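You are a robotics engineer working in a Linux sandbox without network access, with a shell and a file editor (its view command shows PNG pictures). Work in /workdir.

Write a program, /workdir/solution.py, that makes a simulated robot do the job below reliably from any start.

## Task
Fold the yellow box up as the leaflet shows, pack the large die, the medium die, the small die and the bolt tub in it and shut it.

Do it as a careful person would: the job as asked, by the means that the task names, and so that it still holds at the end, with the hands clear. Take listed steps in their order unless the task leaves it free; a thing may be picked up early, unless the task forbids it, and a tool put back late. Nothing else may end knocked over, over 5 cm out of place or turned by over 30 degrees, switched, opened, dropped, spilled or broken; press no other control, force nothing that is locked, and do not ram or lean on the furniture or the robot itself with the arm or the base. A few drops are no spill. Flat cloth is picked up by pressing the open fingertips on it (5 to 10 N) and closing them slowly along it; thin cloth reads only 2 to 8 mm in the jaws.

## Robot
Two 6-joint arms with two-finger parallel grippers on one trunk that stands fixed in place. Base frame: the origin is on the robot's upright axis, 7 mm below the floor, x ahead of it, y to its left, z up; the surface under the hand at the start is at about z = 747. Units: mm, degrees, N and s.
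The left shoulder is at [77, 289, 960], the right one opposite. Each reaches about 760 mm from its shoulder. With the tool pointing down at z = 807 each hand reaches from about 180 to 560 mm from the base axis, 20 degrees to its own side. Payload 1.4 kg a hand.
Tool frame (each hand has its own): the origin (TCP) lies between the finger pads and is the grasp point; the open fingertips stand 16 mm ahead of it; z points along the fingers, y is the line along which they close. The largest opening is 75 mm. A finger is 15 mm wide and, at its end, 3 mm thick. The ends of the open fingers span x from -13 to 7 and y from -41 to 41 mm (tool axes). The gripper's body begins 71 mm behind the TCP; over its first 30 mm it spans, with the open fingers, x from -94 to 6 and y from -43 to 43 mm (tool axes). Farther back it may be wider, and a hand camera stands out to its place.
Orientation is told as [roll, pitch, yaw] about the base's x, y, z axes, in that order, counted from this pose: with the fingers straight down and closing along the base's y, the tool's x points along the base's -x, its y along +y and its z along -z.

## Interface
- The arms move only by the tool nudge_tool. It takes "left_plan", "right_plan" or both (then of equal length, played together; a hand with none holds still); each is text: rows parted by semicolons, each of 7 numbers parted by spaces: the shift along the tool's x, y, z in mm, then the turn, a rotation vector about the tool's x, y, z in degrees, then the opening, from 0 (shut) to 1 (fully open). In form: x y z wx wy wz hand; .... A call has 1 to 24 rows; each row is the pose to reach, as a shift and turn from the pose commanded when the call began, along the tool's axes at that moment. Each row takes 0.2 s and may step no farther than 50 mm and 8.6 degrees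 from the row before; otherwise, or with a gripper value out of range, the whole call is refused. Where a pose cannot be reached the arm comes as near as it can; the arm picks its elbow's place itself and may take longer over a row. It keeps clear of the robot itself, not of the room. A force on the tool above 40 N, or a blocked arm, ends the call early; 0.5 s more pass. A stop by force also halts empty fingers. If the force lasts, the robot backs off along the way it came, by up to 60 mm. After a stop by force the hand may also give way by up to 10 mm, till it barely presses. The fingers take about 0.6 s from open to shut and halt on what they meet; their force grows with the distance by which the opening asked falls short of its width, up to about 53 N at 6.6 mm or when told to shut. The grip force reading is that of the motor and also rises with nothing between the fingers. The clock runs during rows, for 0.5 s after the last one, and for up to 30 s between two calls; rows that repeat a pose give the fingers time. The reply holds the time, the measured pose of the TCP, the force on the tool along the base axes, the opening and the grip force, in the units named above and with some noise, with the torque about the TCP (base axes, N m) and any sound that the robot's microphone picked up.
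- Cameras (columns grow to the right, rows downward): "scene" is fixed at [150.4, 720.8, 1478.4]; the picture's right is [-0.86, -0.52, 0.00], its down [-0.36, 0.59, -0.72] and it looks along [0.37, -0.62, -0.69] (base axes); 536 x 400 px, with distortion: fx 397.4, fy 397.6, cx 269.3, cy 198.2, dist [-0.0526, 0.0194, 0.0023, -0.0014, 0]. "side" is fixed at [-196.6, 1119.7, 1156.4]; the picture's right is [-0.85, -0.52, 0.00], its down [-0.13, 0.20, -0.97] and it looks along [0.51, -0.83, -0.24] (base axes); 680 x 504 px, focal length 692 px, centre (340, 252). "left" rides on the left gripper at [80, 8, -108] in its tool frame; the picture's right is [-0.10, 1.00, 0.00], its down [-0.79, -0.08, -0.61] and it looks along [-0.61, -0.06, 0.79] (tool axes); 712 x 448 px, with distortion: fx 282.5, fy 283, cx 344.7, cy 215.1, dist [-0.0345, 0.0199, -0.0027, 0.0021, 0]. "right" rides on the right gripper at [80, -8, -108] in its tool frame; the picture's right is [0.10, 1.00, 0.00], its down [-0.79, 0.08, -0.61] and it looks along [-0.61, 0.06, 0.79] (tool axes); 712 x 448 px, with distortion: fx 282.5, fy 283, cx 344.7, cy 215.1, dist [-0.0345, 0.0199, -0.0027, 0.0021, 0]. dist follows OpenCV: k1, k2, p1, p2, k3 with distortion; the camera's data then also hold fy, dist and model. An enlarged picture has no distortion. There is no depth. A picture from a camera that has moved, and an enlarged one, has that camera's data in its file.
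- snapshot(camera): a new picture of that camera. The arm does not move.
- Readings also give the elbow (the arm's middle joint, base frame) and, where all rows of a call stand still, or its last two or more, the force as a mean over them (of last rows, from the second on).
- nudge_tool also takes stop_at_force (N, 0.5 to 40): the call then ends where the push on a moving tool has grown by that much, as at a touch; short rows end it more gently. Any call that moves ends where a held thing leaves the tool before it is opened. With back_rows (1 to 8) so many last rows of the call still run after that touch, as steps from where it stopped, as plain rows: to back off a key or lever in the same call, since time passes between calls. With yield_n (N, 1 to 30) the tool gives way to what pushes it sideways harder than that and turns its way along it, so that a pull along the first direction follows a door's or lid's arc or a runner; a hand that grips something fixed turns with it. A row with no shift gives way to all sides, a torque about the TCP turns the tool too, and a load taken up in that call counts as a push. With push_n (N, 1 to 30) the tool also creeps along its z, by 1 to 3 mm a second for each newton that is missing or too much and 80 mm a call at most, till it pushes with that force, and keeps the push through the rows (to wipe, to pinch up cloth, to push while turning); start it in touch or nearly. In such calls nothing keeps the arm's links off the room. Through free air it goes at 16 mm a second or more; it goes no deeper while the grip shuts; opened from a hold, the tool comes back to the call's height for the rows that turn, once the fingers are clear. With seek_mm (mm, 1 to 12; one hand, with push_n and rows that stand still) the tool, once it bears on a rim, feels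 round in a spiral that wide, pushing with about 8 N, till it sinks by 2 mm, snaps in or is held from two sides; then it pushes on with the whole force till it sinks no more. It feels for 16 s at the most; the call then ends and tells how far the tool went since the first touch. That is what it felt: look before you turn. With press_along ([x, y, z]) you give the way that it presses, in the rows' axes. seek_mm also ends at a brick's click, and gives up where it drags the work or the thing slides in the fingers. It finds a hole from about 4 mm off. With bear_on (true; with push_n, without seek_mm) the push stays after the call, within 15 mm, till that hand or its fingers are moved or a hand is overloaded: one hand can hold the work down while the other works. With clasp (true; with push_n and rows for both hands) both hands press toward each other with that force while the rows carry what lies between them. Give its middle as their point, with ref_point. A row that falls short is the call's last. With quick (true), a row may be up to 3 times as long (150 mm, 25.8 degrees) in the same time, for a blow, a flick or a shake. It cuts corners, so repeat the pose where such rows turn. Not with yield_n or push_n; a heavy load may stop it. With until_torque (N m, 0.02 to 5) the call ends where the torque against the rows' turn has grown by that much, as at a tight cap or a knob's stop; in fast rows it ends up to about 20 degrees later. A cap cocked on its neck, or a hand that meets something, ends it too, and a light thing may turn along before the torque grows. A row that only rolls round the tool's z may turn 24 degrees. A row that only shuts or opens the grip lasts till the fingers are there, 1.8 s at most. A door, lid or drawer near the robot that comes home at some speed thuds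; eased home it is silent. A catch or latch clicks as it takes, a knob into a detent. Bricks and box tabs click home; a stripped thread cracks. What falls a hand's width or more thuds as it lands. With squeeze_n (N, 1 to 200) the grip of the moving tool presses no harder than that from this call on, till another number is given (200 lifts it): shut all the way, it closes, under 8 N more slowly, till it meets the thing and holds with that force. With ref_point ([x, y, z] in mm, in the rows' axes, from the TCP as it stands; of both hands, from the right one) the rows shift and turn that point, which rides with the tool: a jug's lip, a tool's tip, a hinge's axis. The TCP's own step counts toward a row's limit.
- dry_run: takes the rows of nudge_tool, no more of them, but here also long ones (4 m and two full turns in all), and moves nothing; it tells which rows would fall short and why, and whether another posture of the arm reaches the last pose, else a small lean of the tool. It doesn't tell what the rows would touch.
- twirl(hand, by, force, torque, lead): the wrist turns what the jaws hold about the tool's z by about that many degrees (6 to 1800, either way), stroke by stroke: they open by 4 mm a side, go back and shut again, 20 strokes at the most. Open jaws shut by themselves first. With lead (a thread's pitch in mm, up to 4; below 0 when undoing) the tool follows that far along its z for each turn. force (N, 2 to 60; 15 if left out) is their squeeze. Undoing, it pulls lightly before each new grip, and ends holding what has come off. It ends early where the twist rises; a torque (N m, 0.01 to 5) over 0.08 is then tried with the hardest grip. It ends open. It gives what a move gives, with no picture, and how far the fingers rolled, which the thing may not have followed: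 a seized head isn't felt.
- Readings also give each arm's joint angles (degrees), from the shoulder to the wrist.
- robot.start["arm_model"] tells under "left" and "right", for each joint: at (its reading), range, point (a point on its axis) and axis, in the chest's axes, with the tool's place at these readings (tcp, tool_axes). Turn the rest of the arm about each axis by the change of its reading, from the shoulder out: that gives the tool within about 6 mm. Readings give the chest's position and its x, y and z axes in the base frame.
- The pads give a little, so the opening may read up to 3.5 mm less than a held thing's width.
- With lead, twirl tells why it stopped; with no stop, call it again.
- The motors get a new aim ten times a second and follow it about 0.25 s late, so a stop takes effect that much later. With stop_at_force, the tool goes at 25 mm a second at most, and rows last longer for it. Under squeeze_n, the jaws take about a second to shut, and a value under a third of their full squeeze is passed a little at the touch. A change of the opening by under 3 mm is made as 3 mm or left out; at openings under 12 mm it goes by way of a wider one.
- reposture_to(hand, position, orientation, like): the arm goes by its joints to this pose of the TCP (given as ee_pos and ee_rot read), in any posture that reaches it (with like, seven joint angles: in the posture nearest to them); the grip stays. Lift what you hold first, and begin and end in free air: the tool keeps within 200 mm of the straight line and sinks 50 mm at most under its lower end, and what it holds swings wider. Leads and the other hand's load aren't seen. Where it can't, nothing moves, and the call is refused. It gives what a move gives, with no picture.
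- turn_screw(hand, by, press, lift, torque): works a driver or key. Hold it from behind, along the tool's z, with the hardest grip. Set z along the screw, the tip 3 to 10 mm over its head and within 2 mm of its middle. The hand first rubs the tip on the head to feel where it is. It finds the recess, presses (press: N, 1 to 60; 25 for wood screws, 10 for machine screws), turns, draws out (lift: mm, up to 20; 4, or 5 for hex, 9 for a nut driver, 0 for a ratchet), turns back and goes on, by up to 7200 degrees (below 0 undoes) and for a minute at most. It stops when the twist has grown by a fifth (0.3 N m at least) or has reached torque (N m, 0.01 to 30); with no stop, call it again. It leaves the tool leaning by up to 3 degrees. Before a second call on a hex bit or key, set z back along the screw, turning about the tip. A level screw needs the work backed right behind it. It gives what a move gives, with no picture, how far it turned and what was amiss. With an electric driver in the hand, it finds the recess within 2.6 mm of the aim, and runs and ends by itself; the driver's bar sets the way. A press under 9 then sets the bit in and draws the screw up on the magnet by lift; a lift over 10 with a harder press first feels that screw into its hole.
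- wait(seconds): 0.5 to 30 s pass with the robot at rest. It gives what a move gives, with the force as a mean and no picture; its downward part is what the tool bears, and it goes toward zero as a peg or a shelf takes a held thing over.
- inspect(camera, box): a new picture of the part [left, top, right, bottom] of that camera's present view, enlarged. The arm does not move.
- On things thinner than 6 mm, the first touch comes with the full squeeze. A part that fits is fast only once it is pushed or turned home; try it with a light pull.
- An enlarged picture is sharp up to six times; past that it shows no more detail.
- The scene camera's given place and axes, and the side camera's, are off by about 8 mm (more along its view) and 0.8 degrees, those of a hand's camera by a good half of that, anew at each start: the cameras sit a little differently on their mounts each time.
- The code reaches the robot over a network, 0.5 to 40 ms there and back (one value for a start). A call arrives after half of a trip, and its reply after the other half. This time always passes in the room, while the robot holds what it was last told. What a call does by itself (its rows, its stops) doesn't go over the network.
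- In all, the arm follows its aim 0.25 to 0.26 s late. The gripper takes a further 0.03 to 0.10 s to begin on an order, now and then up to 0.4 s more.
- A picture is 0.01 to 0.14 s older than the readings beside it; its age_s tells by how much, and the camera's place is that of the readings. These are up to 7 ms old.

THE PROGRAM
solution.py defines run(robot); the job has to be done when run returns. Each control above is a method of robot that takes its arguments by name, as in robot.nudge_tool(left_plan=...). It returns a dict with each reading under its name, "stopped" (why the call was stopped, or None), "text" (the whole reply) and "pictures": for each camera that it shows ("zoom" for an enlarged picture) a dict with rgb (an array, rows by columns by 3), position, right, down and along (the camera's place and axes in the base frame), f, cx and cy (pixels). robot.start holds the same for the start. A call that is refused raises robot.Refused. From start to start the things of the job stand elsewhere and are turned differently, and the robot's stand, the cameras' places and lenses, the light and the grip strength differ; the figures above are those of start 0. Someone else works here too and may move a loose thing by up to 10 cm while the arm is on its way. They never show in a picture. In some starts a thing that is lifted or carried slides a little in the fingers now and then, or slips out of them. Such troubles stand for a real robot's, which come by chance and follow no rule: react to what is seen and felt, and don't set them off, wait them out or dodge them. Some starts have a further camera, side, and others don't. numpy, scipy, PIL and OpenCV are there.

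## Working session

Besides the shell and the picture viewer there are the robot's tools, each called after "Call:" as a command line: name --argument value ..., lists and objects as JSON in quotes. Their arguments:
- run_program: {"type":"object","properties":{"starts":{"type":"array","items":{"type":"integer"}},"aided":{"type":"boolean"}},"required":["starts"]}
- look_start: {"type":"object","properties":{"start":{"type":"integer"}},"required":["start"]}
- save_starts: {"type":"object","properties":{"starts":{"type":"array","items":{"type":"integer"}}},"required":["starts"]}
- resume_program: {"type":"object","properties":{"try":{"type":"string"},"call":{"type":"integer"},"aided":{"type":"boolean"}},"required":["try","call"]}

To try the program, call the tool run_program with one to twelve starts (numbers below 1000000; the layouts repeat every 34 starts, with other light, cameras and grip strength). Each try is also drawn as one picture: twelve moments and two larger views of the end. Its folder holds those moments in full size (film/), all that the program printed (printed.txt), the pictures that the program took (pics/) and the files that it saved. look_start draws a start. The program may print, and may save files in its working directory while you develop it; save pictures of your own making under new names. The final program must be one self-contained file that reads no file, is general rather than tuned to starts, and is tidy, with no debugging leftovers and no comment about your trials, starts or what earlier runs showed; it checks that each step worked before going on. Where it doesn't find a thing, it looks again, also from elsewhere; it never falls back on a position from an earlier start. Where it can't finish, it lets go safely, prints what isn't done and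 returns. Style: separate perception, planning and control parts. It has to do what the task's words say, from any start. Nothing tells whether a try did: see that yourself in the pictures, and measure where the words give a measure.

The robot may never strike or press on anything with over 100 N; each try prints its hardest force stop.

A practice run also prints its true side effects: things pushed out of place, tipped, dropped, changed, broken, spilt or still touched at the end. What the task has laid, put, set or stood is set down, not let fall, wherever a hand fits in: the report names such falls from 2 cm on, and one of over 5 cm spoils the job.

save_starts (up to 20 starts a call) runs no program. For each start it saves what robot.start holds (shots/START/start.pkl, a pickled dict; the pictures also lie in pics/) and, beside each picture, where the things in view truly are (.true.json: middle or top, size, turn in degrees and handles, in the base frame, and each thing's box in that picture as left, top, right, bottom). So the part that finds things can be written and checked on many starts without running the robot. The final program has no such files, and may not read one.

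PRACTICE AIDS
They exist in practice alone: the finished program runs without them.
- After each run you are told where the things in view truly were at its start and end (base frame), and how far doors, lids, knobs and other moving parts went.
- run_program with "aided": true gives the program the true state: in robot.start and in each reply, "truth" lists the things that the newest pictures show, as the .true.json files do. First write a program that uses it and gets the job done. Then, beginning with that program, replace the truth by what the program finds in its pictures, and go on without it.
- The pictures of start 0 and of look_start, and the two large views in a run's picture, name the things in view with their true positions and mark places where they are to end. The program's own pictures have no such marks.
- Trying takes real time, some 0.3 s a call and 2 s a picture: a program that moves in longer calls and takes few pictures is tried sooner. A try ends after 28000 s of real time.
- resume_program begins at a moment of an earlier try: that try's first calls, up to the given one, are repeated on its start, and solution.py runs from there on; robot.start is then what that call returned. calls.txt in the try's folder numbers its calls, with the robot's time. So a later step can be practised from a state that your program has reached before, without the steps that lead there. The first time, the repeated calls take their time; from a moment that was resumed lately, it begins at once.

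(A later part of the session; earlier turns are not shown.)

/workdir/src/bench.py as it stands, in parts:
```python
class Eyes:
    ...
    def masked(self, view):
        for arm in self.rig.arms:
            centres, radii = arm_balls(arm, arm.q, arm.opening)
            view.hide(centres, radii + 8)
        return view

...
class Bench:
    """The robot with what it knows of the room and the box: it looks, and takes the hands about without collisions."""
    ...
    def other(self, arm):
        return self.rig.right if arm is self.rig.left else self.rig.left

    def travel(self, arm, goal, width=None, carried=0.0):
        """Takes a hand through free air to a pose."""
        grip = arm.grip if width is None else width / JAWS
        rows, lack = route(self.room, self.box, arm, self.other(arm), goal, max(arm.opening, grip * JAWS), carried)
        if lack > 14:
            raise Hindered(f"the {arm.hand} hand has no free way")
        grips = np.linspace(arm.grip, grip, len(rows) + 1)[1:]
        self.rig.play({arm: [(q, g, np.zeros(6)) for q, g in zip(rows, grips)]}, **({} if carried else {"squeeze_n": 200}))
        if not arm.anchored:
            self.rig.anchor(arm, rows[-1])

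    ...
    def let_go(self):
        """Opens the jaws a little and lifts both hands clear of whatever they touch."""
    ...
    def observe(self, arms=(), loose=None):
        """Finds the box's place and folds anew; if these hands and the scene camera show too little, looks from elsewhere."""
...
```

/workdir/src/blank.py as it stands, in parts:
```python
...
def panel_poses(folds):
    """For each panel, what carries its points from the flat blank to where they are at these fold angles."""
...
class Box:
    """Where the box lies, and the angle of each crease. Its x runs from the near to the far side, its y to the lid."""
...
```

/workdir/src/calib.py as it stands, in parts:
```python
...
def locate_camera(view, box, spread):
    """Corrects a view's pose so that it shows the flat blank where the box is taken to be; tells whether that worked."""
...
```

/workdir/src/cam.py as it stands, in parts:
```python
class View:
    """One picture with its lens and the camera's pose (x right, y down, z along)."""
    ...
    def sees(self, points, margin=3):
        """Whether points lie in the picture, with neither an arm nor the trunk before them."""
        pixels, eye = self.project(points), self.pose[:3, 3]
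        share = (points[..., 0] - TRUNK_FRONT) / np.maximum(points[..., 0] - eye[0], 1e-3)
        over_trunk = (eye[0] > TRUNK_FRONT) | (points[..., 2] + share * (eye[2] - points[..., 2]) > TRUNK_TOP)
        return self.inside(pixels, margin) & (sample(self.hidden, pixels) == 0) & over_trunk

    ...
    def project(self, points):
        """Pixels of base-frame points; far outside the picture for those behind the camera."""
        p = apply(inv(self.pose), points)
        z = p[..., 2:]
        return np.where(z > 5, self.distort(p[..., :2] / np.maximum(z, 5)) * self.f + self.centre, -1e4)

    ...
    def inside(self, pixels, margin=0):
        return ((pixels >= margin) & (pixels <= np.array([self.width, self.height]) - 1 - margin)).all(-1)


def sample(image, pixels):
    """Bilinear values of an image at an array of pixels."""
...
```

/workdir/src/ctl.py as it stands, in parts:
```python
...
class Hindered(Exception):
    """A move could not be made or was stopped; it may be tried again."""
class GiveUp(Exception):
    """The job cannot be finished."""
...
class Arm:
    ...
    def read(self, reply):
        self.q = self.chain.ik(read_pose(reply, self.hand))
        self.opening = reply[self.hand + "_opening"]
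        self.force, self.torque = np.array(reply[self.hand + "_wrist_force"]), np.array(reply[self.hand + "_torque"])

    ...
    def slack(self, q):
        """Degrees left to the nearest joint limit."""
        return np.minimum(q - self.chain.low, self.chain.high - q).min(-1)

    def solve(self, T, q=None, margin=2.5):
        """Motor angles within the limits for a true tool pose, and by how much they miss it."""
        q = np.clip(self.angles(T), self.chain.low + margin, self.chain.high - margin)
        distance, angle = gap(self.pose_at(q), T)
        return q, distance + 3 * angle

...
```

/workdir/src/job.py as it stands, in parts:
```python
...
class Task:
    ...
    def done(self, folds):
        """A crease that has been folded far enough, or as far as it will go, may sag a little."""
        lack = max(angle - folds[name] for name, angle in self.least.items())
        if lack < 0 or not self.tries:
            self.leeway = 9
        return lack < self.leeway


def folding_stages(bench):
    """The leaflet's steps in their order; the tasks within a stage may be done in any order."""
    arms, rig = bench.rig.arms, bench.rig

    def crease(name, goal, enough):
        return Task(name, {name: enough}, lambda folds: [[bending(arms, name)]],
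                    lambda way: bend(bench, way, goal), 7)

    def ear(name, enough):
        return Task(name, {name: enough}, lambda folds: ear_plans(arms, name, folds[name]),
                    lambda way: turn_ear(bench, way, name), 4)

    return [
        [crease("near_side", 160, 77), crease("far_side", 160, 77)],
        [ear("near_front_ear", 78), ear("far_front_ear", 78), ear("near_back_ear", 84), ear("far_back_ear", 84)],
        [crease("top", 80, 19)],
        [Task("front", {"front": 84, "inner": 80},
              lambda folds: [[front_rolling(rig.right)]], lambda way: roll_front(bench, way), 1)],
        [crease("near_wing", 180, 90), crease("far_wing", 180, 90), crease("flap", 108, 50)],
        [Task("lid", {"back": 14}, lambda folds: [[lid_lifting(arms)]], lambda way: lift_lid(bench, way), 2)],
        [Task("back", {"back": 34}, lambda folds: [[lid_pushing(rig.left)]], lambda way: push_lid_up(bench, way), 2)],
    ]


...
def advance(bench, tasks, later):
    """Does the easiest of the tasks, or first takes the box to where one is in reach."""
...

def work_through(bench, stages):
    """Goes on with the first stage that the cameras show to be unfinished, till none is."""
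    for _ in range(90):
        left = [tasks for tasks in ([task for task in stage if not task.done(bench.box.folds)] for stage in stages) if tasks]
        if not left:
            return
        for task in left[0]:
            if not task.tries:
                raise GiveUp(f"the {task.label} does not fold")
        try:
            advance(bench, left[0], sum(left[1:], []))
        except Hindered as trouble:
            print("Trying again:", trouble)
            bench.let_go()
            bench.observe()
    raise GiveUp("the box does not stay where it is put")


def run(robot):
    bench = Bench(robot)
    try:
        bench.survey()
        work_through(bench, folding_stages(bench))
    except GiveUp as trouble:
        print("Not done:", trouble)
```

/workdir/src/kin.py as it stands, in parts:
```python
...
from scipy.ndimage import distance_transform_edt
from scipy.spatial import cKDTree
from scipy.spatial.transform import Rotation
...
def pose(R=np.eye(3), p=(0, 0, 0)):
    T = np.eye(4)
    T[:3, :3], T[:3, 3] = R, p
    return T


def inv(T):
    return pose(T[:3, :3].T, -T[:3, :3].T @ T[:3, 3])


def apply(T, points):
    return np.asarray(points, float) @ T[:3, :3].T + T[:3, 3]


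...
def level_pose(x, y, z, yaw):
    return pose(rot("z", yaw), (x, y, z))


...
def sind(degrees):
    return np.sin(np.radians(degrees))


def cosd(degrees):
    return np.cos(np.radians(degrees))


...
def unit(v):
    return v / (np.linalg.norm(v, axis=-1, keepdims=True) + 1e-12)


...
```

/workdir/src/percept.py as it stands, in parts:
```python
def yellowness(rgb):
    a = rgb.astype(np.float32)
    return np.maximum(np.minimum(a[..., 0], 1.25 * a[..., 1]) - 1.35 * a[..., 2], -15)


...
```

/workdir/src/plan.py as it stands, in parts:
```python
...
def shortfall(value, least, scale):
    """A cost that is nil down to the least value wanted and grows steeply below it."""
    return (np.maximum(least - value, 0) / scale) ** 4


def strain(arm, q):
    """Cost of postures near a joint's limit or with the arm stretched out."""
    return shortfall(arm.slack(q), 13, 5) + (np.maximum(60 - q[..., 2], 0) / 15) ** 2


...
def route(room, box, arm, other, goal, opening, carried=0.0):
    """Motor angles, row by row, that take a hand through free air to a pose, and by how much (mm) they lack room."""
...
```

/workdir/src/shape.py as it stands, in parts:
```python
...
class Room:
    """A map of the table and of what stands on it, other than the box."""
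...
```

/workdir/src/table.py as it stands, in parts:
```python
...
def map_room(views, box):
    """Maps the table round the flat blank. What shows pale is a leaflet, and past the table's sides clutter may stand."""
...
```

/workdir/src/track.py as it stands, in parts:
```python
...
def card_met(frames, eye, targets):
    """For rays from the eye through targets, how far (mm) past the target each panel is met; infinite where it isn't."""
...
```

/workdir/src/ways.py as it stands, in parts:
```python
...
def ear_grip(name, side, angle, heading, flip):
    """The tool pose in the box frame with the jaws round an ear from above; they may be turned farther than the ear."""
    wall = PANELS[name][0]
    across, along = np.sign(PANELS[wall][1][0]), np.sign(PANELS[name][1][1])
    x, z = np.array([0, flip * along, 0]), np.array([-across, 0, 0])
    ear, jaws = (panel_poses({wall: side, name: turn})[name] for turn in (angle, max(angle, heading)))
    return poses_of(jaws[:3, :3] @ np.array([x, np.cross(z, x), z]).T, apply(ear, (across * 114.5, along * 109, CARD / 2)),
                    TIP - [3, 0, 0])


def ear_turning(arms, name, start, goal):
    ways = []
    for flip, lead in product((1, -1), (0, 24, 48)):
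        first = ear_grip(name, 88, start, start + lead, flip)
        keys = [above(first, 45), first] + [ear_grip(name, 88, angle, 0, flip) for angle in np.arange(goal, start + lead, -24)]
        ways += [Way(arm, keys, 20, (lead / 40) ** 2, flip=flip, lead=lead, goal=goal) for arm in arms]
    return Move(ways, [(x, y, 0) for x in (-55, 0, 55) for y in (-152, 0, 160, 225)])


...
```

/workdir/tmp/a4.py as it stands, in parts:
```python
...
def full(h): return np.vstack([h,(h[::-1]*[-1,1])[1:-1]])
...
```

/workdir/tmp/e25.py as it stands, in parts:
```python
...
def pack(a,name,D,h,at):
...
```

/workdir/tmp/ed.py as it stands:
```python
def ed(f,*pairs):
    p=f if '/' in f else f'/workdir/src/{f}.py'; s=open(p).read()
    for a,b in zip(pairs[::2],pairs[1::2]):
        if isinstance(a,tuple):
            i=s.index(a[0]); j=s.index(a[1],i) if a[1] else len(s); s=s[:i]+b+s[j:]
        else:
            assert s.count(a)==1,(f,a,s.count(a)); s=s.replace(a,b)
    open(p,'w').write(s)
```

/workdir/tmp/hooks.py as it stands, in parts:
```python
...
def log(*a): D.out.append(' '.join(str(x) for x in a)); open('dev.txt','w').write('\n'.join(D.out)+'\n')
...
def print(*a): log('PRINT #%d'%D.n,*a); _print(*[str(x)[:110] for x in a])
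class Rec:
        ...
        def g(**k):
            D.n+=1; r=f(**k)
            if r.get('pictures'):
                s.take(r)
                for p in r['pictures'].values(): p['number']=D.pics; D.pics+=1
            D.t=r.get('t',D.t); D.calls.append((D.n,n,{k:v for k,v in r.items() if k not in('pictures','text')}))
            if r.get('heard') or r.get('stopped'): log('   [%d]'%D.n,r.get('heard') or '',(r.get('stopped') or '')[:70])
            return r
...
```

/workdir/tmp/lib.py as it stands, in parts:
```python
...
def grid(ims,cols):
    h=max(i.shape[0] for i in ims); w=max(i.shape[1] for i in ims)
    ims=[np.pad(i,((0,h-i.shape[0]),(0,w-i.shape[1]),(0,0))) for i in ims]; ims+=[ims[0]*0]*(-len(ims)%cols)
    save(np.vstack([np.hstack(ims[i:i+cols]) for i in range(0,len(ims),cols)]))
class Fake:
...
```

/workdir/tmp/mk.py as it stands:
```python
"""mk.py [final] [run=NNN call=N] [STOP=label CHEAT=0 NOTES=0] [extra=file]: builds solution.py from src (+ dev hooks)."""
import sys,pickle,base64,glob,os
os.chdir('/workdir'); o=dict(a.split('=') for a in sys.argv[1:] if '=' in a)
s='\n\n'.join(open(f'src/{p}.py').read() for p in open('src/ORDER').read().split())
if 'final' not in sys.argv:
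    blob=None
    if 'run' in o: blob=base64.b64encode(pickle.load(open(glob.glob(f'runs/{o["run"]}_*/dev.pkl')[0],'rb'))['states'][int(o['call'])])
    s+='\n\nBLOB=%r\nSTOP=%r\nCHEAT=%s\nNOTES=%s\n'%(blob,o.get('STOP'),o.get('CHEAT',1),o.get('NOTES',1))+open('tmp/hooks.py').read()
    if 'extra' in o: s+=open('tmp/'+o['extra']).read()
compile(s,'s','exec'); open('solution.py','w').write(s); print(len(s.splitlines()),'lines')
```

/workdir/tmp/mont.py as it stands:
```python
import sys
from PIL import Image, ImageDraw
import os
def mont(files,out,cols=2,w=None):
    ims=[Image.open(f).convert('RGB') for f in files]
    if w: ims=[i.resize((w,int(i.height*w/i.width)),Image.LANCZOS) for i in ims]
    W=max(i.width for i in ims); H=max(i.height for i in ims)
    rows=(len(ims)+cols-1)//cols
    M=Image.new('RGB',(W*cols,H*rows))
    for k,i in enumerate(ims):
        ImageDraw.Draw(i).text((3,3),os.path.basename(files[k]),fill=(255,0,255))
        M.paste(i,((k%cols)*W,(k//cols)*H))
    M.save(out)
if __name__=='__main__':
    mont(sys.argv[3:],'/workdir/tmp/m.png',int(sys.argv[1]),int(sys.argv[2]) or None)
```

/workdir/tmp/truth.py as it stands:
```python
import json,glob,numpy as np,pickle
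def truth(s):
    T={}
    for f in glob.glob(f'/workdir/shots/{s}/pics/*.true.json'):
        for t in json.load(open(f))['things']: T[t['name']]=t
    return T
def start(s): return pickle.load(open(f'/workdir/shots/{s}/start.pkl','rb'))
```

```bash
cd /workdir && python3 - <<'E'
exec(open('tmp/ed.py').read())
ed('ways','''    ear, jaws = (panel_poses({wall: side, name: turn})[name] for turn in (angle, max(angle, heading)))
''','''    ear, jaws = panel_poses({wall: side, name: angle})[name], panel_poses({wall: 89, name: max(angle, heading)})[name]
''','ear_grip(name, 88, start, start + lead, flip)','ear_grip(name, 76, start, start + lead, flip)','ear_grip(name, 88, angle, 0, flip)','ear_grip(name, 89, angle, 0, flip)')
ed('plan','''    return shortfall(arm.slack(q), 13, 5) + (np''','''    slack = arm.slack(q)
    return shortfall(slack, 13, 5) + 100 * (slack < 3) + (np''')
ed('bench','''        rows, lack = route(''','''        if arm.solve(goal)[1] > 6:
            raise Hindered(f"the {arm.hand} hand does not reach its place")
        rows, lack = route(''')
ed('job','160, 77), crease("far_side", 160, 77)','155, 74), crease("far_side", 155, 74)','name), 4)','name), 6)',
('def work_through','def run'),'''def work_through(bench, stage, later):
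    """Works at the tasks of a stage till the cameras show them all done."""
    for _ in range(12 * len(stage)):
        left = [task for task in stage if not task.done(bench.box.folds)]
        if not left:
            return
        for task in left:
            if not task.tries:
                raise GiveUp(f"the {task.label} does not fold")
        try:
            advance(bench, left, later)
        except Hindered as trouble:
            print("Trying again:", trouble)
            bench.let_go()
            bench.observe()
    raise GiveUp("the box does not stay where it is put")


''','''        work_through(bench, folding_stages(bench))
''','''        stages = folding_stages(bench)
        for k, stage in enumerate(stages):
            work_through(bench, stage, sum(stages[k + 1:], []))
''')
ed('/workdir/tmp/mk.py','''runs/{o["run"]}_*/dev.pkl''','''runs/{o["run"]}*/dev.pkl''')
E
cat > tmp/d2.py <<'E'
exec(open('/workdir/tmp/lib.py').read())
import collections
names=collections.Counter()
rows=[]
for s in range(34):
    T=truth(s); b=T['yellow box']; B=level_pose(*b['centre'],b['yaw'])
    for n in T:
        if not n.startswith('yellow'): names[n]+=1
    P=np.array([T[n]['centre'] for n in('large die','medium die','small die','bolt tub') if n in T])
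    d=np.linalg.norm(P[:,None,:2]-P[:,:2],axis=-1)+np.eye(len(P))*999
    rows.append(np.r_[P.min(0)[:2],P.max(0)[:2],apply(inv(B),P).min(0)[:2],apply(inv(B),P).max(0)[:2],d.min(),len(P)])
rows=np.array(rows); print(names,rows.min(0),rows.max(0)); print({k:v for k,v in truth(3)['large die'].items()})
ims=[]
for s in (0,1,6,14,27,30):
    st=start(s); T=truth(s); P=np.array([T[n]['centre'] for n in('large die','medium die','small die','bolt tub') if n in T])
    for c in('scene','right'):
        v=View(st['pictures'][c]); p=v.project(P).mean(0); r=55 if c=='scene' else 200
        o=cv2.getRectSubPix(v.rgb,(int(2*r*1.3),2*r),tuple(np.clip(p,0,[v.width,v.height]).tolist())); ims.append(cv2.resize(o,(325,250),interpolation=cv2.INTER_CUBIC))
grid(ims,4)
E
python3 tmp/d2.py
```

```text
Counter({'large die': 34, 'medium die': 34, 'small die': 34, 'bolt tub': 34, 'die box leaflet': 2}) [ 274.  -319.   436.  -245.  -225.6 -484.5  -86.5 -277.6   65.5    4. ] [ 535.   -69.   714.   120.    96.2 -222.7  333.2  -21.7  148.9    4. ]
{'name': 'large die', 'centre': [486.0, -206.0, 748.0], 'size': [46.0, 46.0, 33.0], 'yaw': 104.0, 'tilt': 0, 'foot_top_z': [732.0, 765.0], 'box': [122, 194, 165, 230]}
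```

View /workdir/tmp/m.png

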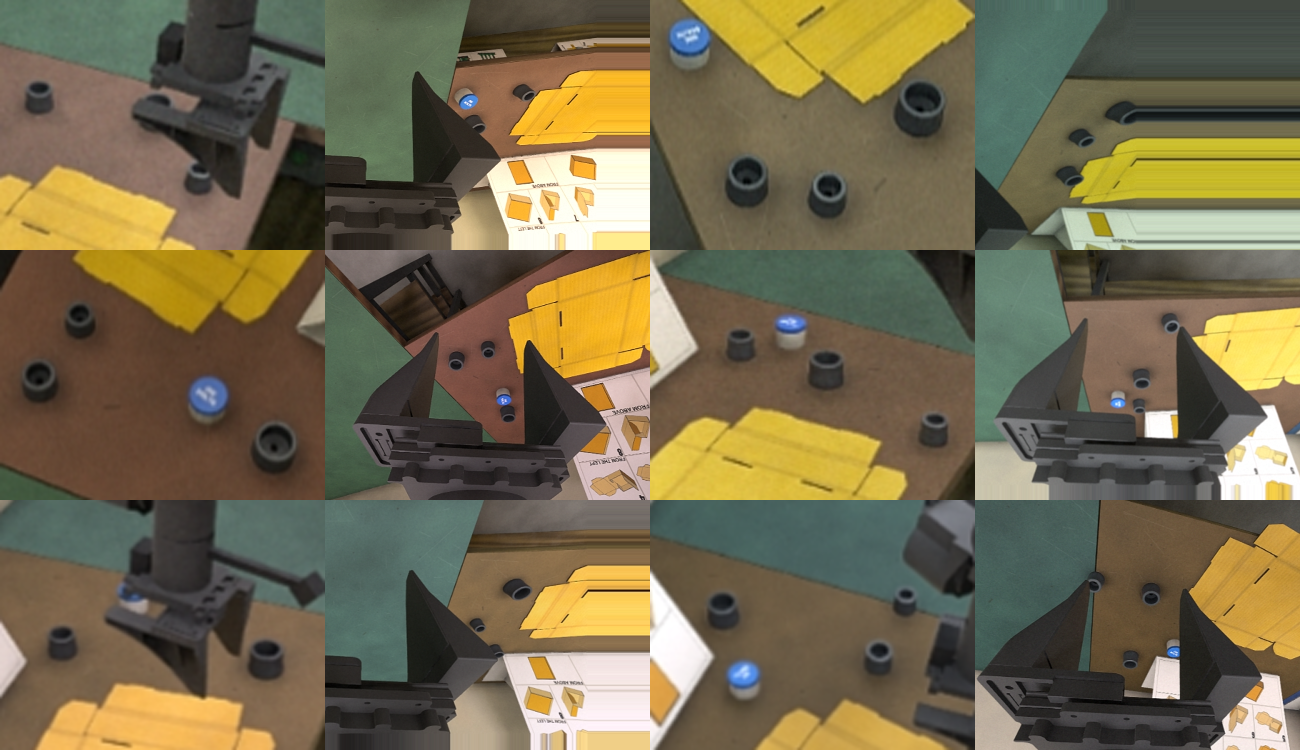

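```bash
cd /workdir && ls runs/09[3-8]_start10/pics/*right.png | tail -12; cat > tmp/d3.py <<'E'
exec(open('/workdir/tmp/lib.py').read())
ims=[]; best=[]
for s in range(34):
    st=start(s); T=truth(s)
    for c in('side','scene','right','left'):
        v=View(st['pictures'][c])
        for n in('large die','small die','medium die','bolt tub'):
            P=np.array(T[n]['centre']); p=v.project(P)
            if v.inside(p,30) and c in('side','scene'): best.append((-v.f[0]/np.linalg.norm(P-v.pose[:3,3]),n,s,c,p))
for n in('large die','medium die','small die','bolt tub'):
    for k,_,s,c,p in sorted([b for b in best if b[1]==n],key=lambda b:b[0])[:5]:
        r=int(-k*75); o=cv2.getRectSubPix(start(s)['pictures'][c]['rgb'],(r,r),tuple(p.tolist())); ims.append(cv2.resize(o,(150,150),interpolation=cv2.INTER_CUBIC))
grid(ims,10)
E
python3 tmp/d3.py
```

```text
runs/093_start10/pics/730_right.png
runs/093_start10/pics/748_right.png
runs/093_start10/pics/767_right.png
runs/093_start10/pics/779_right.png
runs/095_start10/pics/726_right.png
runs/095_start10/pics/744_right.png
runs/095_start10/pics/762_right.png
```

View /workdir/tmp/m.png

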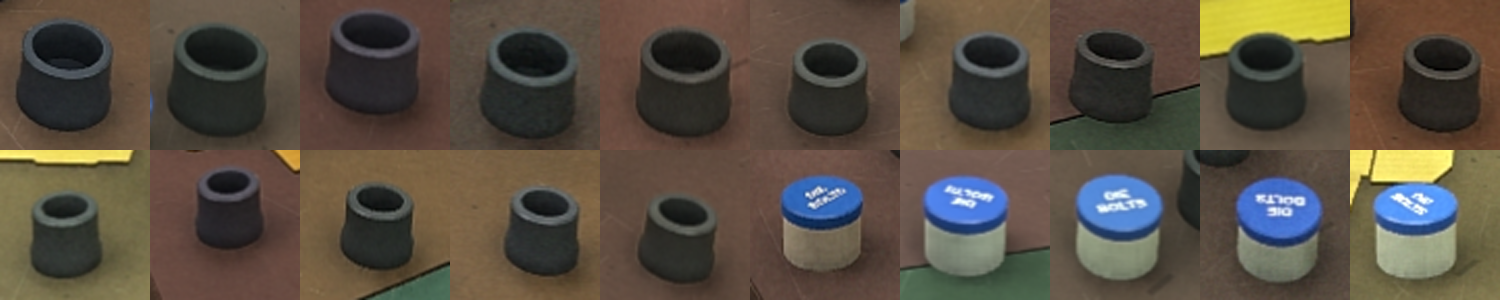

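```bash
cd /workdir && cat > src/items.py <<'E'
ITEM_PROFILES = {"large die": ((23, 0), (23, 11), (20.7, 33)), "medium die": ((19.5, 0), (19.5, 10), (17.2, 30)),
                 "small die": ((17, 0), (17, 10), (14.7, 28)), "bolt tub": ((19, 0), (20, 24), (20, 31))}
ITEM_SEEN = 0.42


class Item:
    """A round thing to pack: rings of (radius, height) give its shape, and its place is the middle of its foot."""

    def __init__(self, name):
        self.name, self.profile, self.place = name, np.array(ITEM_PROFILES[name], float), None
        self.radius, self.height = self.profile.max(0)
        self.lidded = name == "bolt tub"

    def outline(self, places, eye):
        """Points round its outline at each of these places, as seen from the eye, and their outward normals."""
        sight = unit(places + [0, 0, self.height / 2] - eye)[:, None]
        side, turns = unit(np.cross(sight, [0, 0, 1])), np.arange(9, 360, 18)[:, None]
        normals = side * cosd(turns) + np.cross(side, sight) * sind(turns)
        level = normals * [1, 1, 0]
        rings = self.profile[(np.stack([np.linalg.norm(level, axis=-1), normals[..., 2]], -1) @ self.profile.T).argmax(-1)]
        return places[:, None] + unit(level) * rings[..., :1] + [0, 0, 1] * rings[..., 1:], normals


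def glow(colours):
    """How warm and bright colours are: the table and the card have more of it than the things to pack."""
    logs = np.log(colours + 10)
    return (logs[..., 0] - logs[..., 2]) / 0.3 + logs.mean(-1) / 0.5


def item_scores(item, places, views, box, slack):
    """How well, up to 1, the views show the item standing within slack (mm) of each place."""
    total, weights = np.zeros(len(places)), np.full(len(places), 1.0)
    frames = np.array(list(box.panels.values()))
    for view in views:
        eye = view.pose[:3, 3]
        near = view.sees(places + [0, 0, item.height])
        points, normals = item.outline(places[near], eye)
        grain = np.maximum(np.linalg.norm(places[near] - eye, axis=1) / view.f[0], 0.6)[:, None]
        step = normals * (slack + 1.2 * grain)[..., None]
        inner, outer = (sample(view.smooth, view.project(p)) for p in (points - step, points + step))
        contrast = glow(outer) - glow(inner)
        lid = sample(view.smooth, view.project(places[near, None] + [0, 0, item.height] + 13 * unit(normals * [1, 1, 0])))
        blue = (lid[..., 2] > 1.35 * lid[..., 0] + 25).mean(1, keepdims=True)
        if item.lidded:
            score = np.tanh(np.abs(contrast) + np.linalg.norm(outer - inner, axis=-1) / 60) * np.minimum(1.6 * blue, 1)
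        else:
            score = np.tanh(contrast) * (1 - blue) * (yellowness(inner) < 35) * (inner.min(-1) < 150)
        shown = view.sees(points + step) & (card_met(frames, eye, (points - step).reshape(-1, 3)).min(1) > -3).reshape(-1, points.shape[1])
        total[near] += (score * shown / grain).sum(1)
        weights[near] += ((0.2 + 0.8 * shown) * shown.any(1, keepdims=True) / grain).sum(1)
    return total / weights


def square(reach, step):
    return np.array(list(product(np.arange(-reach, reach + 0.1, step), np.arange(-reach, reach + 0.1, step), [0])))


def pinpoint(item, near, views, box, reach=8.0):
    """The place near a guess at which the views show the item best, and how well they do."""
    for offsets, slack in ((square(reach, 2), 1.5), (square(2, 0.5), 0.0)):
        scores = item_scores(item, near + offsets, views, box, slack)
        near = near + offsets[scores.argmax()]
    return near, scores.max()


def find_items(items, places, views, box):
    """Looks for the items among these places; gives the places of those that the views show."""
    candidates = []
    for sample_item in (Item("medium die"), Item("bolt tub")):
        scores = item_scores(sample_item, places, views, box, 4.0)
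        while scores.max() > 0.3 and len(candidates) < 7 + 2 * sample_item.lidded:
            candidates.append(places[scores.argmax()])
            scores[np.linalg.norm(places - candidates[-1], axis=1) < 32] = 0
    fits = [[pinpoint(item, near, views, box) for near in candidates] for item in items]
    scores = np.array([[max(score - ITEM_SEEN, 0) for _, score in row] for row in fits]).reshape(len(items), -1)
    return {items[i]: fits[i][k] for i, k in zip(*linear_sum_assignment(-scores)) if scores[i, k] > 0}
E
sed -i 's/track table/track table items/' src/ORDER; sed -i 's/^from scipy.spatial import cKDTree/from scipy.optimize import linear_sum_assignment\n&/' src/kin.py
cat > tmp/d4.py <<'E'
exec(open('/workdir/tmp/lib.py').read())
f='/workdir/tmp/views0.pkl'
C=pickle.load(open(f,'rb')) if os.path.exists(f) else {}
def setup(s):
    st=start(s); T=truth(s); b=T['yellow box']; box=Box(level_pose(b['centre'][0],b['centre'][1],b['centre'][2]-1.5,b['yaw'])); bench=Bench(Fake(st)); V={}
    for c in('scene','side','right','left'):
        v=bench.eyes.masked(View(st['pictures'][c]))
        if (s,c) not in C: C[s,c]=v.pose if locate_camera(v,box,[1.,8.] if c[0]=='s' else [4.,10.]) else None
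        if C[s,c] is not None: v.pose=C[s,c]; V[c]=v
    return T,box,V,bench
if __name__=='__main__':
  bad=0; R=[]
  for s in range(int(sys.argv[1]),34,int(sys.argv[2])):
    T,box,V,_=setup(s); views=[V[c] for c in sys.argv[3].split(',') if c in V]; room=map_room(list(V.values()),box); t=time.time()
    cells=np.dstack([Room.CELLS,np.full(Room.CELLS.shape[:2],room.level)])
    ok=(room.inset>-25)&(room.fixtures<40)&(np.linalg.norm(Room.CELLS-box.pose[:2,3],axis=-1)<650)&(Room.CELLS[...,0]<830)
    items=[Item(n) for n in ITEM_PROFILES]; r=find_items(items,cells[ok],views,box); o=[]
    for i in items:
        p=np.array(T[i.name]['centre']); vis=any(v.sees(p+[0,0,15]) for v in views)
        if i in r: e=np.linalg.norm(r[i][0][:2]-p[:2]); R.append((e,r[i][1]))
        if i not in r: o.append(f'{i.name} missed vis={vis}')
        elif e>5: o.append(f'{i.name} off {e:.0f} {r[i][0][:2]} sc {r[i][1]:.2f} vis={vis}')
    if o: print(s,ok.sum(),'%.1fs'%(time.time()-t),o)
  R=np.array(R); g=R[R[:,0]<=5]; print(len(g),'err',np.percentile(g[:,0],[50,90,100]),'score',np.percentile(g[:,1]*100,[0,10,50,90]))
  pickle.dump(C,open(f,'wb'))
E
python3 tmp/d4.py 0 1 scene,side
```

```text
0 10784 1.3s ['bolt tub off 10 [ 436. -206.] sc 0.70 vis=True']
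1 10980 1.3s ['bolt tub off 6 [377.5 126. ] sc 0.73 vis=True']
4 11269 1.2s ['medium die off 133 [218.5 -76. ] sc 0.63 vis=True', 'small die off 80 [ 351.5 -100. ] sc 0.80 vis=True', 'bolt tub off 10 [ 509. -194.] sc 0.71 vis=True']
5 10799 1.2s ['bolt tub off 8 [ 620.  -163.5] sc 0.82 vis=True']
8 10527 1.3s ['bolt tub off 9 [ 566.5 -165. ] sc 0.74 vis=True']
9 10103 1.1s ['bolt tub off 6 [ 519. -170.] sc 0.70 vis=True']
12 11535 1.3s ['bolt tub off 5 [ 297. -221.] sc 0.94 vis=True']
15 10596 1.2s ['large die off 688 [719. 643.] sc 0.57 vis=True', 'medium die off 79 [579.5 -33. ] sc 0.74 vis=True', 'small die off 137 [510.   6.] sc 0.80 vis=True']
17 11175 1.3s ['large die off 10 [ 586. -166.] sc 0.48 vis=True', 'medium die off 142 [ 593.5 -182.5] sc 0.70 vis=True', 'bolt tub off 7 [ 514.5 -132. ] sc 0.80 vis=True']
19 11733 0.7s ['medium die off 6 [ 584.5 -172.5] sc 0.77 vis=True', 'bolt tub off 713 [546. 543.] sc 0.48 vis=False']
20 12521 1.4s ['medium die off 38 [ 344.5 -193.5] sc 0.76 vis=True']
23 10191 1.1s ['large die off 649 [707.5 516. ] sc 0.60 vis=True', 'medium die off 105 [446. -80.] sc 0.85 vis=True']
24 11229 1.1s ['large die off 147 [201. -93.] sc 0.51 vis=True', 'small die off 77 [ 334. -161.] sc 0.64 vis=True']
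25 11110 1.3s ['large die off 5 [ 444. -258.] sc 0.48 vis=True', 'medium die off 6 [ 532. -250.] sc 0.58 vis=True', 'small die off 157 [ 537. -260.] sc 0.60 vis=True']
29 11421 1.1s ['large die off 8 [ 314.5 -138.5] sc 0.76 vis=True', 'medium die off 8 [348.5 -10.5] sc 0.77 vis=True', 'small die off 6 [435.5 -71.5] sc 0.75 vis=True']
32 11289 1.1s ['large die off 733 [589. 548.] sc 0.62 vis=True', 'medium die off 98 [ 408. -164.] sc 0.67 vis=True', 'small die off 74 [ 482.  -100.5] sc 0.72 vis=True']
33 11250 1.2s ['large die off 727 [676. 586.] sc 0.46 vis=True', 'medium die off 118 [ 481.5 -114.5] sc 0.84 vis=True', 'small die off 156 [595. -84.] sc 0.86 vis=True']
102 err [1.8 3.6 5. ] score [55.4 66.9 78.6 86.3]
```

```bash
cd /workdir && cat > tmp/d5.py <<'E'
__name__='x'; exec(open('/workdir/tmp/d4.py').read())
ims=[]
for s in map(int,sys.argv[1:]):
    T,box,V,_=setup(s); P=np.array([T[n]['centre'] for n in ITEM_PROFILES])
    for c in('scene','side'):
        if c not in V: ims.append(np.zeros((200,330,3),np.uint8)); continue
        v=V[c]; p=v.project(P); lo,hi=p.min(0)-25,p.max(0)+25; k=min(330/(hi-lo)[0],200/(hi-lo)[1]); o=v.rgb.copy(); o[v.hidden>0]=o[v.hidden>0]//4*3+np.uint8([0,0,60])
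        o=cv2.warpAffine(o,np.array([[k,0,-k*lo[0]],[0,k,-k*lo[1]]]),(330,200),flags=cv2.INTER_CUBIC)
        for n in ITEM_PROFILES:
            q=Item(n).outline(np.array([[*T[n]['centre'][:2],box.pose[2,3]]]),v.pose[:3,3])[0][0]
            for x in (v.project(q)-lo)*k: cv2.circle(o,tuple(np.rint(x).astype(int).tolist()),0,(0,255,0),-1)
        cv2.putText(o,str(s),(3,18),0,.6,(255,255,0),2); ims.append(o)
grid(ims,4)
E
python3 tmp/d5.py 4 15 17 20 23 25 32 33
```

```text
(no output)
```

View /workdir/tmp/m.png

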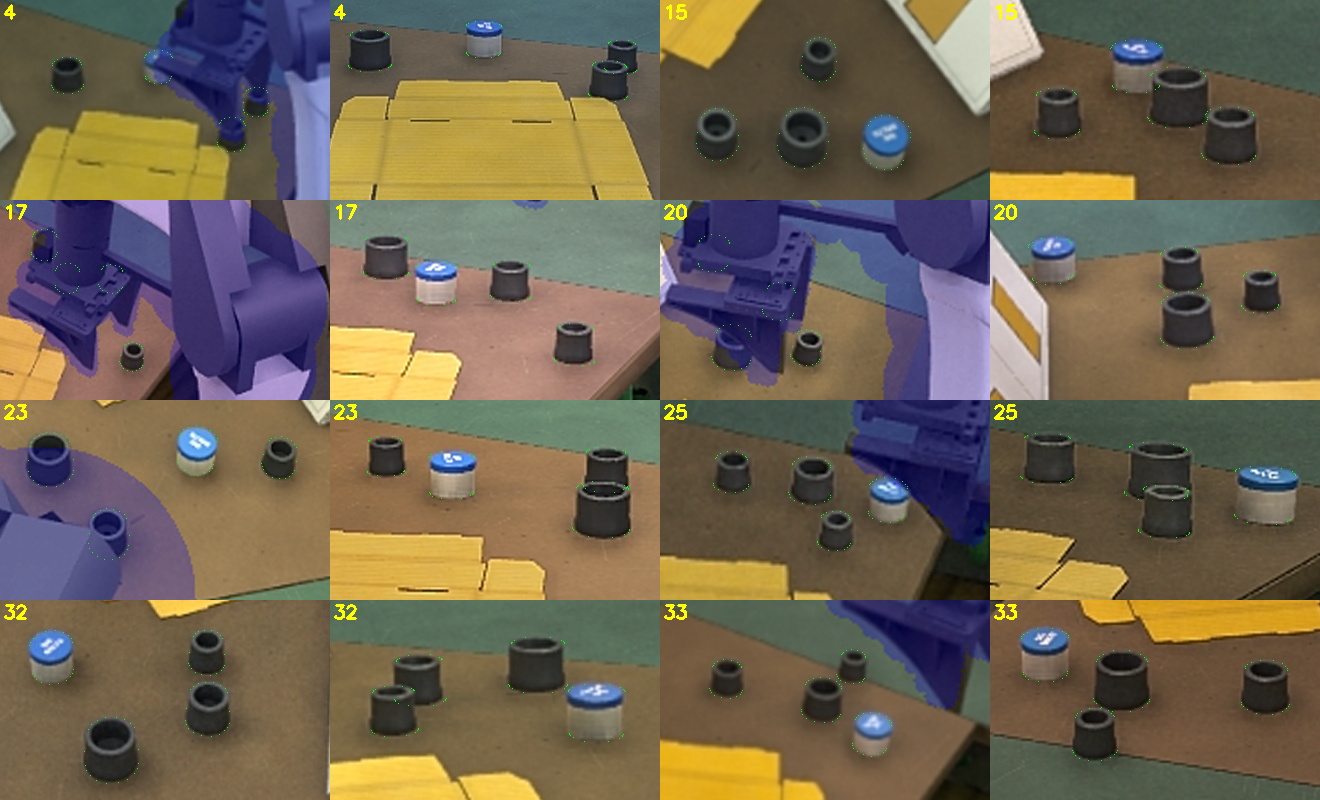

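```bash
cd /workdir && python3 - <<'E'
exec(open('tmp/ed.py').read())
ed('items',('def item_scores','def square'),'''def item_scores(item, places, views, box, slack):
    """For each place: how much (up to 1) the views look like the item within slack (mm) of it, and how sharp its outline is."""
    sums, weights = np.zeros((2, len(places))), np.full(len(places), 1.0)
    frames = np.array(list(box.panels.values()))
    for view in views:
        eye, near = view.pose[:3, 3], view.sees(places + [0, 0, item.height])
        points, normals = item.outline(places[near], eye)
        grain = np.maximum(np.linalg.norm(places[near] - eye, axis=1) / view.f[0], 0.6)[:, None]
        inside, inner, outer, outside = (sample(view.smooth, view.project(points + normals * step[..., None]))
                                         for step in (-slack - grain, -0.8 * grain, 0.8 * grain, slack + grain))
        rim, middle = (sample(view.smooth, view.project(places[near, None] + [0, 0, item.height] + radius * unit(normals * [1, 1, 0])))
                       for radius in (item.profile[-1, 0] - 2, item.profile[-1, 0] - 8))
        blue = (middle[..., 2] > 1.35 * middle[..., 0] + 25).mean(1, keepdims=True)
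        if item.lidded:
            likeness = np.tanh(np.linalg.norm(outside - inside, axis=-1) / 40) * np.minimum(2 * blue, 1)
        else:
            likeness = 0.75 * np.tanh(glow(outside) - glow(inside)) + 0.25 * np.tanh(5 * np.log((rim + 10) / (middle + 10)).mean(-1))
            likeness *= (1 - blue) * (yellowness(inside) < 35) * (inside.min(-1) < 150)
        sharpness = np.tanh(np.linalg.norm(np.log((outer + 10) / (inner + 10)), axis=-1))
        uncovered = card_met(frames, eye, (points - slack * normals).reshape(-1, 3)).min(1).reshape(-1, points.shape[1]) > -3
        shown = view.sees(points + slack * normals) & uncovered
        sums[:, near] += (np.array([likeness, sharpness]) * shown / grain).sum(-1)
        weights[near] += ((0.2 + 0.8 * shown) * shown.any(1, keepdims=True) / grain).sum(1)
    return sums / weights


''',('def pinpoint',None),'''def pinpoint(item, near, views, box):
    """The place near a guess at which the views show the item best, with its likeness and sharpness there."""
    for offsets, weights in ((square(12, 3), (1, 0.5)), (square(3, 1), (0.3, 1)), (square(1, 0.5), (0.3, 1))):
        scores = item_scores(item, near + offsets, views, box, 2.5)
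        best = (weights @ scores).argmax()
        near = near + offsets[best]
    return near, *scores[:, best]


def find_items(items, places, views, box):
    """Looks for the items among these places, and tells those of a kind apart by size; gives the places of those found."""
    found = {}
    for kind in filter(None, ([item for item in items if item.lidded == lidded] for lidded in (False, True))):
        scores, fits = item_scores(kind[len(kind) // 2], places, views, box, 4.5)[0], []
        while scores.max(initial=0) > 0.6 * ITEM_SEEN and len(fits) < len(kind) + 3:
            fits.append([pinpoint(item, places[scores.argmax()], views, box) for item in kind])
            scores[np.linalg.norm(places - places[scores.argmax()], axis=1) < 36] = 0
        kept = []
        for fit in sorted(fits, key=lambda fit: -max(likeness for _, likeness, _ in fit)):
            apart = all(np.linalg.norm(fit[0][0] - other[0][0]) > 30 for other in kept)
            if apart and len(kept) < len(kind) and max(likeness for _, likeness, _ in fit) > ITEM_SEEN:
                kept.append(fit)
        sharpness = np.array([[each[2] for each in fit] for fit in kept]).reshape(-1, len(kind))
        found.update({kind[i]: kept[k][i][0] for k, i in zip(*linear_sum_assignment(-np.log(sharpness)))})
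    return found
''')
ed('/workdir/tmp/d4.py',"e=np.linalg.norm(r[i][0][:2]-p[:2]); R.append((e,r[i][1]))","r[i]=pinpoint(i,r[i],views,box); e=np.linalg.norm(r[i][0][:2]-p[:2]); R.append((e,r[i][1]))","elif e>5","elif e>8")
E
python3 tmp/d4.py 0 1 scene,side; python3 tmp/d4.py 0 1 scene,right
```

```text
0 10784 1.5s ['bolt tub off 10 [ 436.5 -205.5] sc 0.70 vis=True']
4 11269 1.4s ['small die off 165 [221.  -78.5] sc 0.62 vis=True']
8 10527 1.3s ['bolt tub off 11 [ 564.5 -164.5] sc 0.79 vis=True']
11 8995 0.5s ['large die off 120 [ 393.5 -104.5] sc 0.33 vis=True', 'medium die off 109 [508.5 -79.5] sc 0.83 vis=True', 'small die off 210 [614.5 -62. ] sc 0.90 vis=True']
14 10521 1.2s ['large die off 168 [423.5   0.5] sc 0.41 vis=True', 'medium die off 127 [586.5 -44. ] sc 0.87 vis=True', 'small die off 296 [711.5 -34.5] sc 0.86 vis=True']
15 10596 1.2s ['large die off 83 [626.5  38. ] sc 0.35 vis=True', 'medium die off 78 [579.  -32.5] sc 0.81 vis=True', 'small die off 136 [510.   7.] sc 0.85 vis=True']
19 11733 0.8s ['bolt tub off 719 [559.5 546. ] sc 0.48 vis=False']
20 12521 1.6s ['large die off 87 [ 340.5 -207. ] sc 0.51 vis=True', 'medium die off 111 [ 361.5 -123. ] sc 0.87 vis=True']
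23 10191 1.4s ['medium die off 42 [ 467.5 -139. ] sc 0.47 vis=True']
24 11229 1.2s ['large die off 296 [194.  91.] sc 0.45 vis=True']
29 11421 1.5s ['large die off 9 [ 315. -137.] sc 0.91 vis=True', 'medium die off 10 [349.5  -8.5] sc 0.87 vis=True']
30 10208 1.6s ['medium die off 114 [ 464.5 -242.5] sc 0.50 vis=True', 'small die off 115 [ 485. -130.] sc 0.90 vis=True']
111 err [1.8 3.6 5. ] score [59.6 75.6 88.9 93.7]
4 11269 0.7s ['large die off 563 [212.5 291.5] sc 0.46 vis=True', 'medium die off 263 [ 612.5 -106. ] sc 0.81 vis=False', 'small die off 325 [214.5 115. ] sc 0.54 vis=False', 'bolt tub off 742 [601.5 552. ] sc 0.61 vis=False']
7 10772 1.3s ['medium die off 180 [442. -82.] sc 0.58 vis=True', 'small die off 179 [ 539. -234.] sc 0.82 vis=True']
11 8995 0.4s ['large die off 121 [ 398.5 -126. ] sc 0.38 vis=True', 'medium die off 112 [507. -84.] sc 0.79 vis=True', 'small die off 209 [614. -63.] sc 0.83 vis=True']
13 11168 0.8s ['large die off 424 [ 244.5 -126.5] sc 0.58 vis=True', 'medium die off 335 [ 667.  -134.5] sc 0.75 vis=True', 'small die off 150 [344. -43.] sc 0.84 vis=True', 'bolt tub missed vis=False']
14 10521 1.4s ['large die off 187 [402.5  -5. ] sc 0.38 vis=True', 'medium die off 128 [585. -45.] sc 0.89 vis=True', 'small die off 299 [714.  -35.5] sc 0.81 vis=True']
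15 10596 0.7s ['large die off 77 [630.5  28. ] sc 0.39 vis=True', 'medium die off 78 [578.5 -32.5] sc 0.80 vis=True', 'small die off 137 [509.5   6.5] sc 0.84 vis=True']
16 10929 1.3s ['large die missed vis=False']
17 11175 0.7s ['medium die off 290 [269.   56.5] sc 0.57 vis=False', 'bolt tub missed vis=False']
18 9883 0.4s ['large die off 272 [ 450. -154.] sc 0.43 vis=False', 'medium die off 343 [647.  31.] sc 0.64 vis=True', 'small die off 139 [ 334.5 -115. ] sc 0.64 vis=True']
21 11630 1.2s ['large die off 128 [ 346. -218.] sc 0.46 vis=True', 'medium die off 216 [ 465.5 -176. ] sc 0.89 vis=True', 'small die off 164 [274.5 -78.5] sc 0.88 vis=True']
22 11534 1.1s ['large die off 202 [600.5 -91. ] sc 0.46 vis=True', 'medium die off 119 [ 404. -152.] sc 0.68 vis=True', 'small die off 298 [316.  -70.5] sc 0.79 vis=True']
23 10191 0.7s ['large die off 647 [704.5 515. ] sc 0.53 vis=False', 'medium die off 110 [444.5 -74.5] sc 0.64 vis=False']
26 11383 1.1s ['large die off 148 [ 530.5 -151.5] sc 0.37 vis=True', 'medium die off 123 [427.5 -44. ] sc 0.79 vis=True', 'small die off 173 [ 373.5 -154. ] sc 0.74 vis=True']
27 11317 0.9s ['bolt tub off 728 [652.5 657.5] sc 0.55 vis=False']
28 10349 1.2s ['large die off 153 [ 522.5 -176.5] sc 0.42 vis=True', 'medium die off 78 [613.  -52.5] sc 0.91 vis=True', 'small die off 119 [533.5 -59.5] sc 0.93 vis=True']
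30 10208 1.0s ['medium die off 121 [ 470. -250.] sc 0.53 vis=True', 'small die off 115 [ 484.5 -130. ] sc 0.91 vis=True']
31 11777 1.2s ['medium die off 206 [532.5 -94.5] sc 0.67 vis=True', 'small die off 207 [324.5 -74.5] sc 0.73 vis=True']
90 err [1.8 3.5 4.9] score [46.9 75.9 88.4 92.7]
```

```bash
cd /workdir && cat > tmp/d6.py <<'E'
__name__='x'; exec(open('/workdir/tmp/d4.py').read())
# mean radial luminance profile on the top plane, aligned by best centre, scene views
prof={n:[] for n in list(ITEM_PROFILES)[:3]}; rs=np.arange(6,27,1.); ang=np.arange(0,360,15); U=np.c_[cosd(ang),sind(ang),0*ang]
for s in range(34):
    T,box,V,_=setup(s)
    for c in('scene','side'):
      if c not in V: continue
      v=V[c]; L=np.log(v.rgb.astype(np.float32).mean(2)+10)
      for n in prof:
        it=Item(n); P=np.array([*T[n]['centre'][:2],box.pose[2,3]+it.height])
        if not v.sees(P+30*U).all() or np.linalg.norm(P-v.pose[:3,3])/v.f[0]>1.9: continue
        sd=unit(np.cross(P-v.pose[:3,3],[0,0,1])); m=np.abs(U@sd)>.8
        X=sample(L,v.project(P+square(5,.5)[:,None,None]+rs[:,None,None]*U)); k=int(it.profile[-1,0]-2-6)
        b=(X[:,k-1:k+2].mean(2).max(1)).argmax(); prof[n].append(X[b][:,m].mean(1)-X[b].mean())
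print(rs)
for n in prof: print(n,len(prof[n]),(np.mean(prof[n],0)*100).round().astype(int))
E
python3 tmp/d6.py
```

```text
[ 6.  7.  8.  9. 10. 11. 12. 13. 14. 15. 16. 17. 18. 19. 20. 21. 22. 23. 24. 25. 26.]
large die 25 [-42 -42 -42 -42 -42 -42 -42 -43 -42 -35 -12  23  44  48  46  43  43  45  47  50  52]
medium die 24 [-55 -56 -56 -55 -54 -48 -33  -8  19  31  35  33  32  33  34  38  39  39  39  39  38]
small die 26 [-65 -66 -65 -58 -32   5  26  29  26  21  19  20  24  26  27  28  28  28  28  27  28]
```

```bash
cd /workdir && python3 - <<'E'
exec(open('tmp/ed.py').read())
ed('items','ITEM_SEEN = 0.42','BORES = {"large die": 16.4, "medium die": 12.9, "small die": 10.3}\nITEM_SEEN = 0.5',
'''        self.lidded = name == "bolt tub"''','''        self.lidded, self.ring = name not in BORES, BORES.get(name, 17.0)''',
'''        rim, middle = (sample(view.smooth, view.project(places[near, None] + [0, 0, item.height] + radius * unit(normals * [1, 1, 0])))
                       for radius in (item.profile[-1, 0] - 2, item.profile[-1, 0] - 8))
''','''        tops, outward = places[near, None] + [0, 0, item.height], unit(normals * [1, 1, 0])
        rim, middle = (sample(view.smooth, view.project(tops + outward * (item.ring + s * (0.6 + 0.6 * grain[..., None])))) for s in (1, -1))
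        bore = np.log((rim + 10) / (middle + 10)).mean(-1) * (not item.lidded)
''','np.tanh(5 * np.log((rim + 10) / (middle + 10)).mean(-1))','np.tanh(5 * bore)',
'''        sharpness = np.tanh(np.linalg.norm(np.log((outer + 10) / (inner + 10)), axis=-1))''','''        sharpness = np.tanh(np.linalg.norm(np.log((outer + 10) / (inner + 10)), axis=-1)) + 2 * np.tanh(bore)''',
'-np.log(sharpness)','-sharpness')
E
python3 tmp/d4.py 0 1 scene,side; python3 tmp/d4.py 0 1 scene,right
```

```text
0 10784 1.3s ['bolt tub off 10 [ 436.5 -205.5] sc 0.70 vis=True']
4 11269 1.4s ['small die off 161 [224. -81.] sc 0.67 vis=True']
8 10527 1.4s ['bolt tub off 11 [ 564.5 -164.5] sc 0.79 vis=True']
19 11733 0.7s ['bolt tub missed vis=False']
24 11229 1.3s ['large die off 295 [195.  90.] sc 0.47 vis=True', 'small die off 269 [234.   20.5] sc 0.49 vis=True']
29 11421 1.3s ['large die off 8 [ 314.5 -138. ] sc 0.91 vis=True']
125 err [1.6 3.5 4.9] score [57.9 74.3 88.8 93.2]
4 11269 0.6s ['large die missed vis=True', 'medium die off 265 [ 614.5 -108.5] sc 0.82 vis=False', 'small die off 322 [214.5 112. ] sc 0.54 vis=False', 'bolt tub off 740 [604. 550.] sc 0.62 vis=False']
13 11168 0.7s ['large die off 423 [ 245.5 -129. ] sc 0.58 vis=True', 'medium die off 338 [ 669.5 -136.5] sc 0.75 vis=True', 'small die off 149 [344.5 -45. ] sc 0.84 vis=True', 'bolt tub missed vis=False']
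16 10929 1.0s ['large die missed vis=False']
17 11175 0.7s ['large die off 400 [266.  60.] sc 0.44 vis=True', 'medium die off 385 [265. 168.] sc 0.52 vis=False', 'bolt tub missed vis=False']
23 10191 0.6s ['large die off 653 [708.5 520. ] sc 0.60 vis=False', 'medium die off 111 [445. -73.] sc 0.64 vis=False']
27 11317 0.9s ['bolt tub missed vis=False']
119 err [1.6 2.7 4.9] score [62.7 76.6 87.7 92.2]
```

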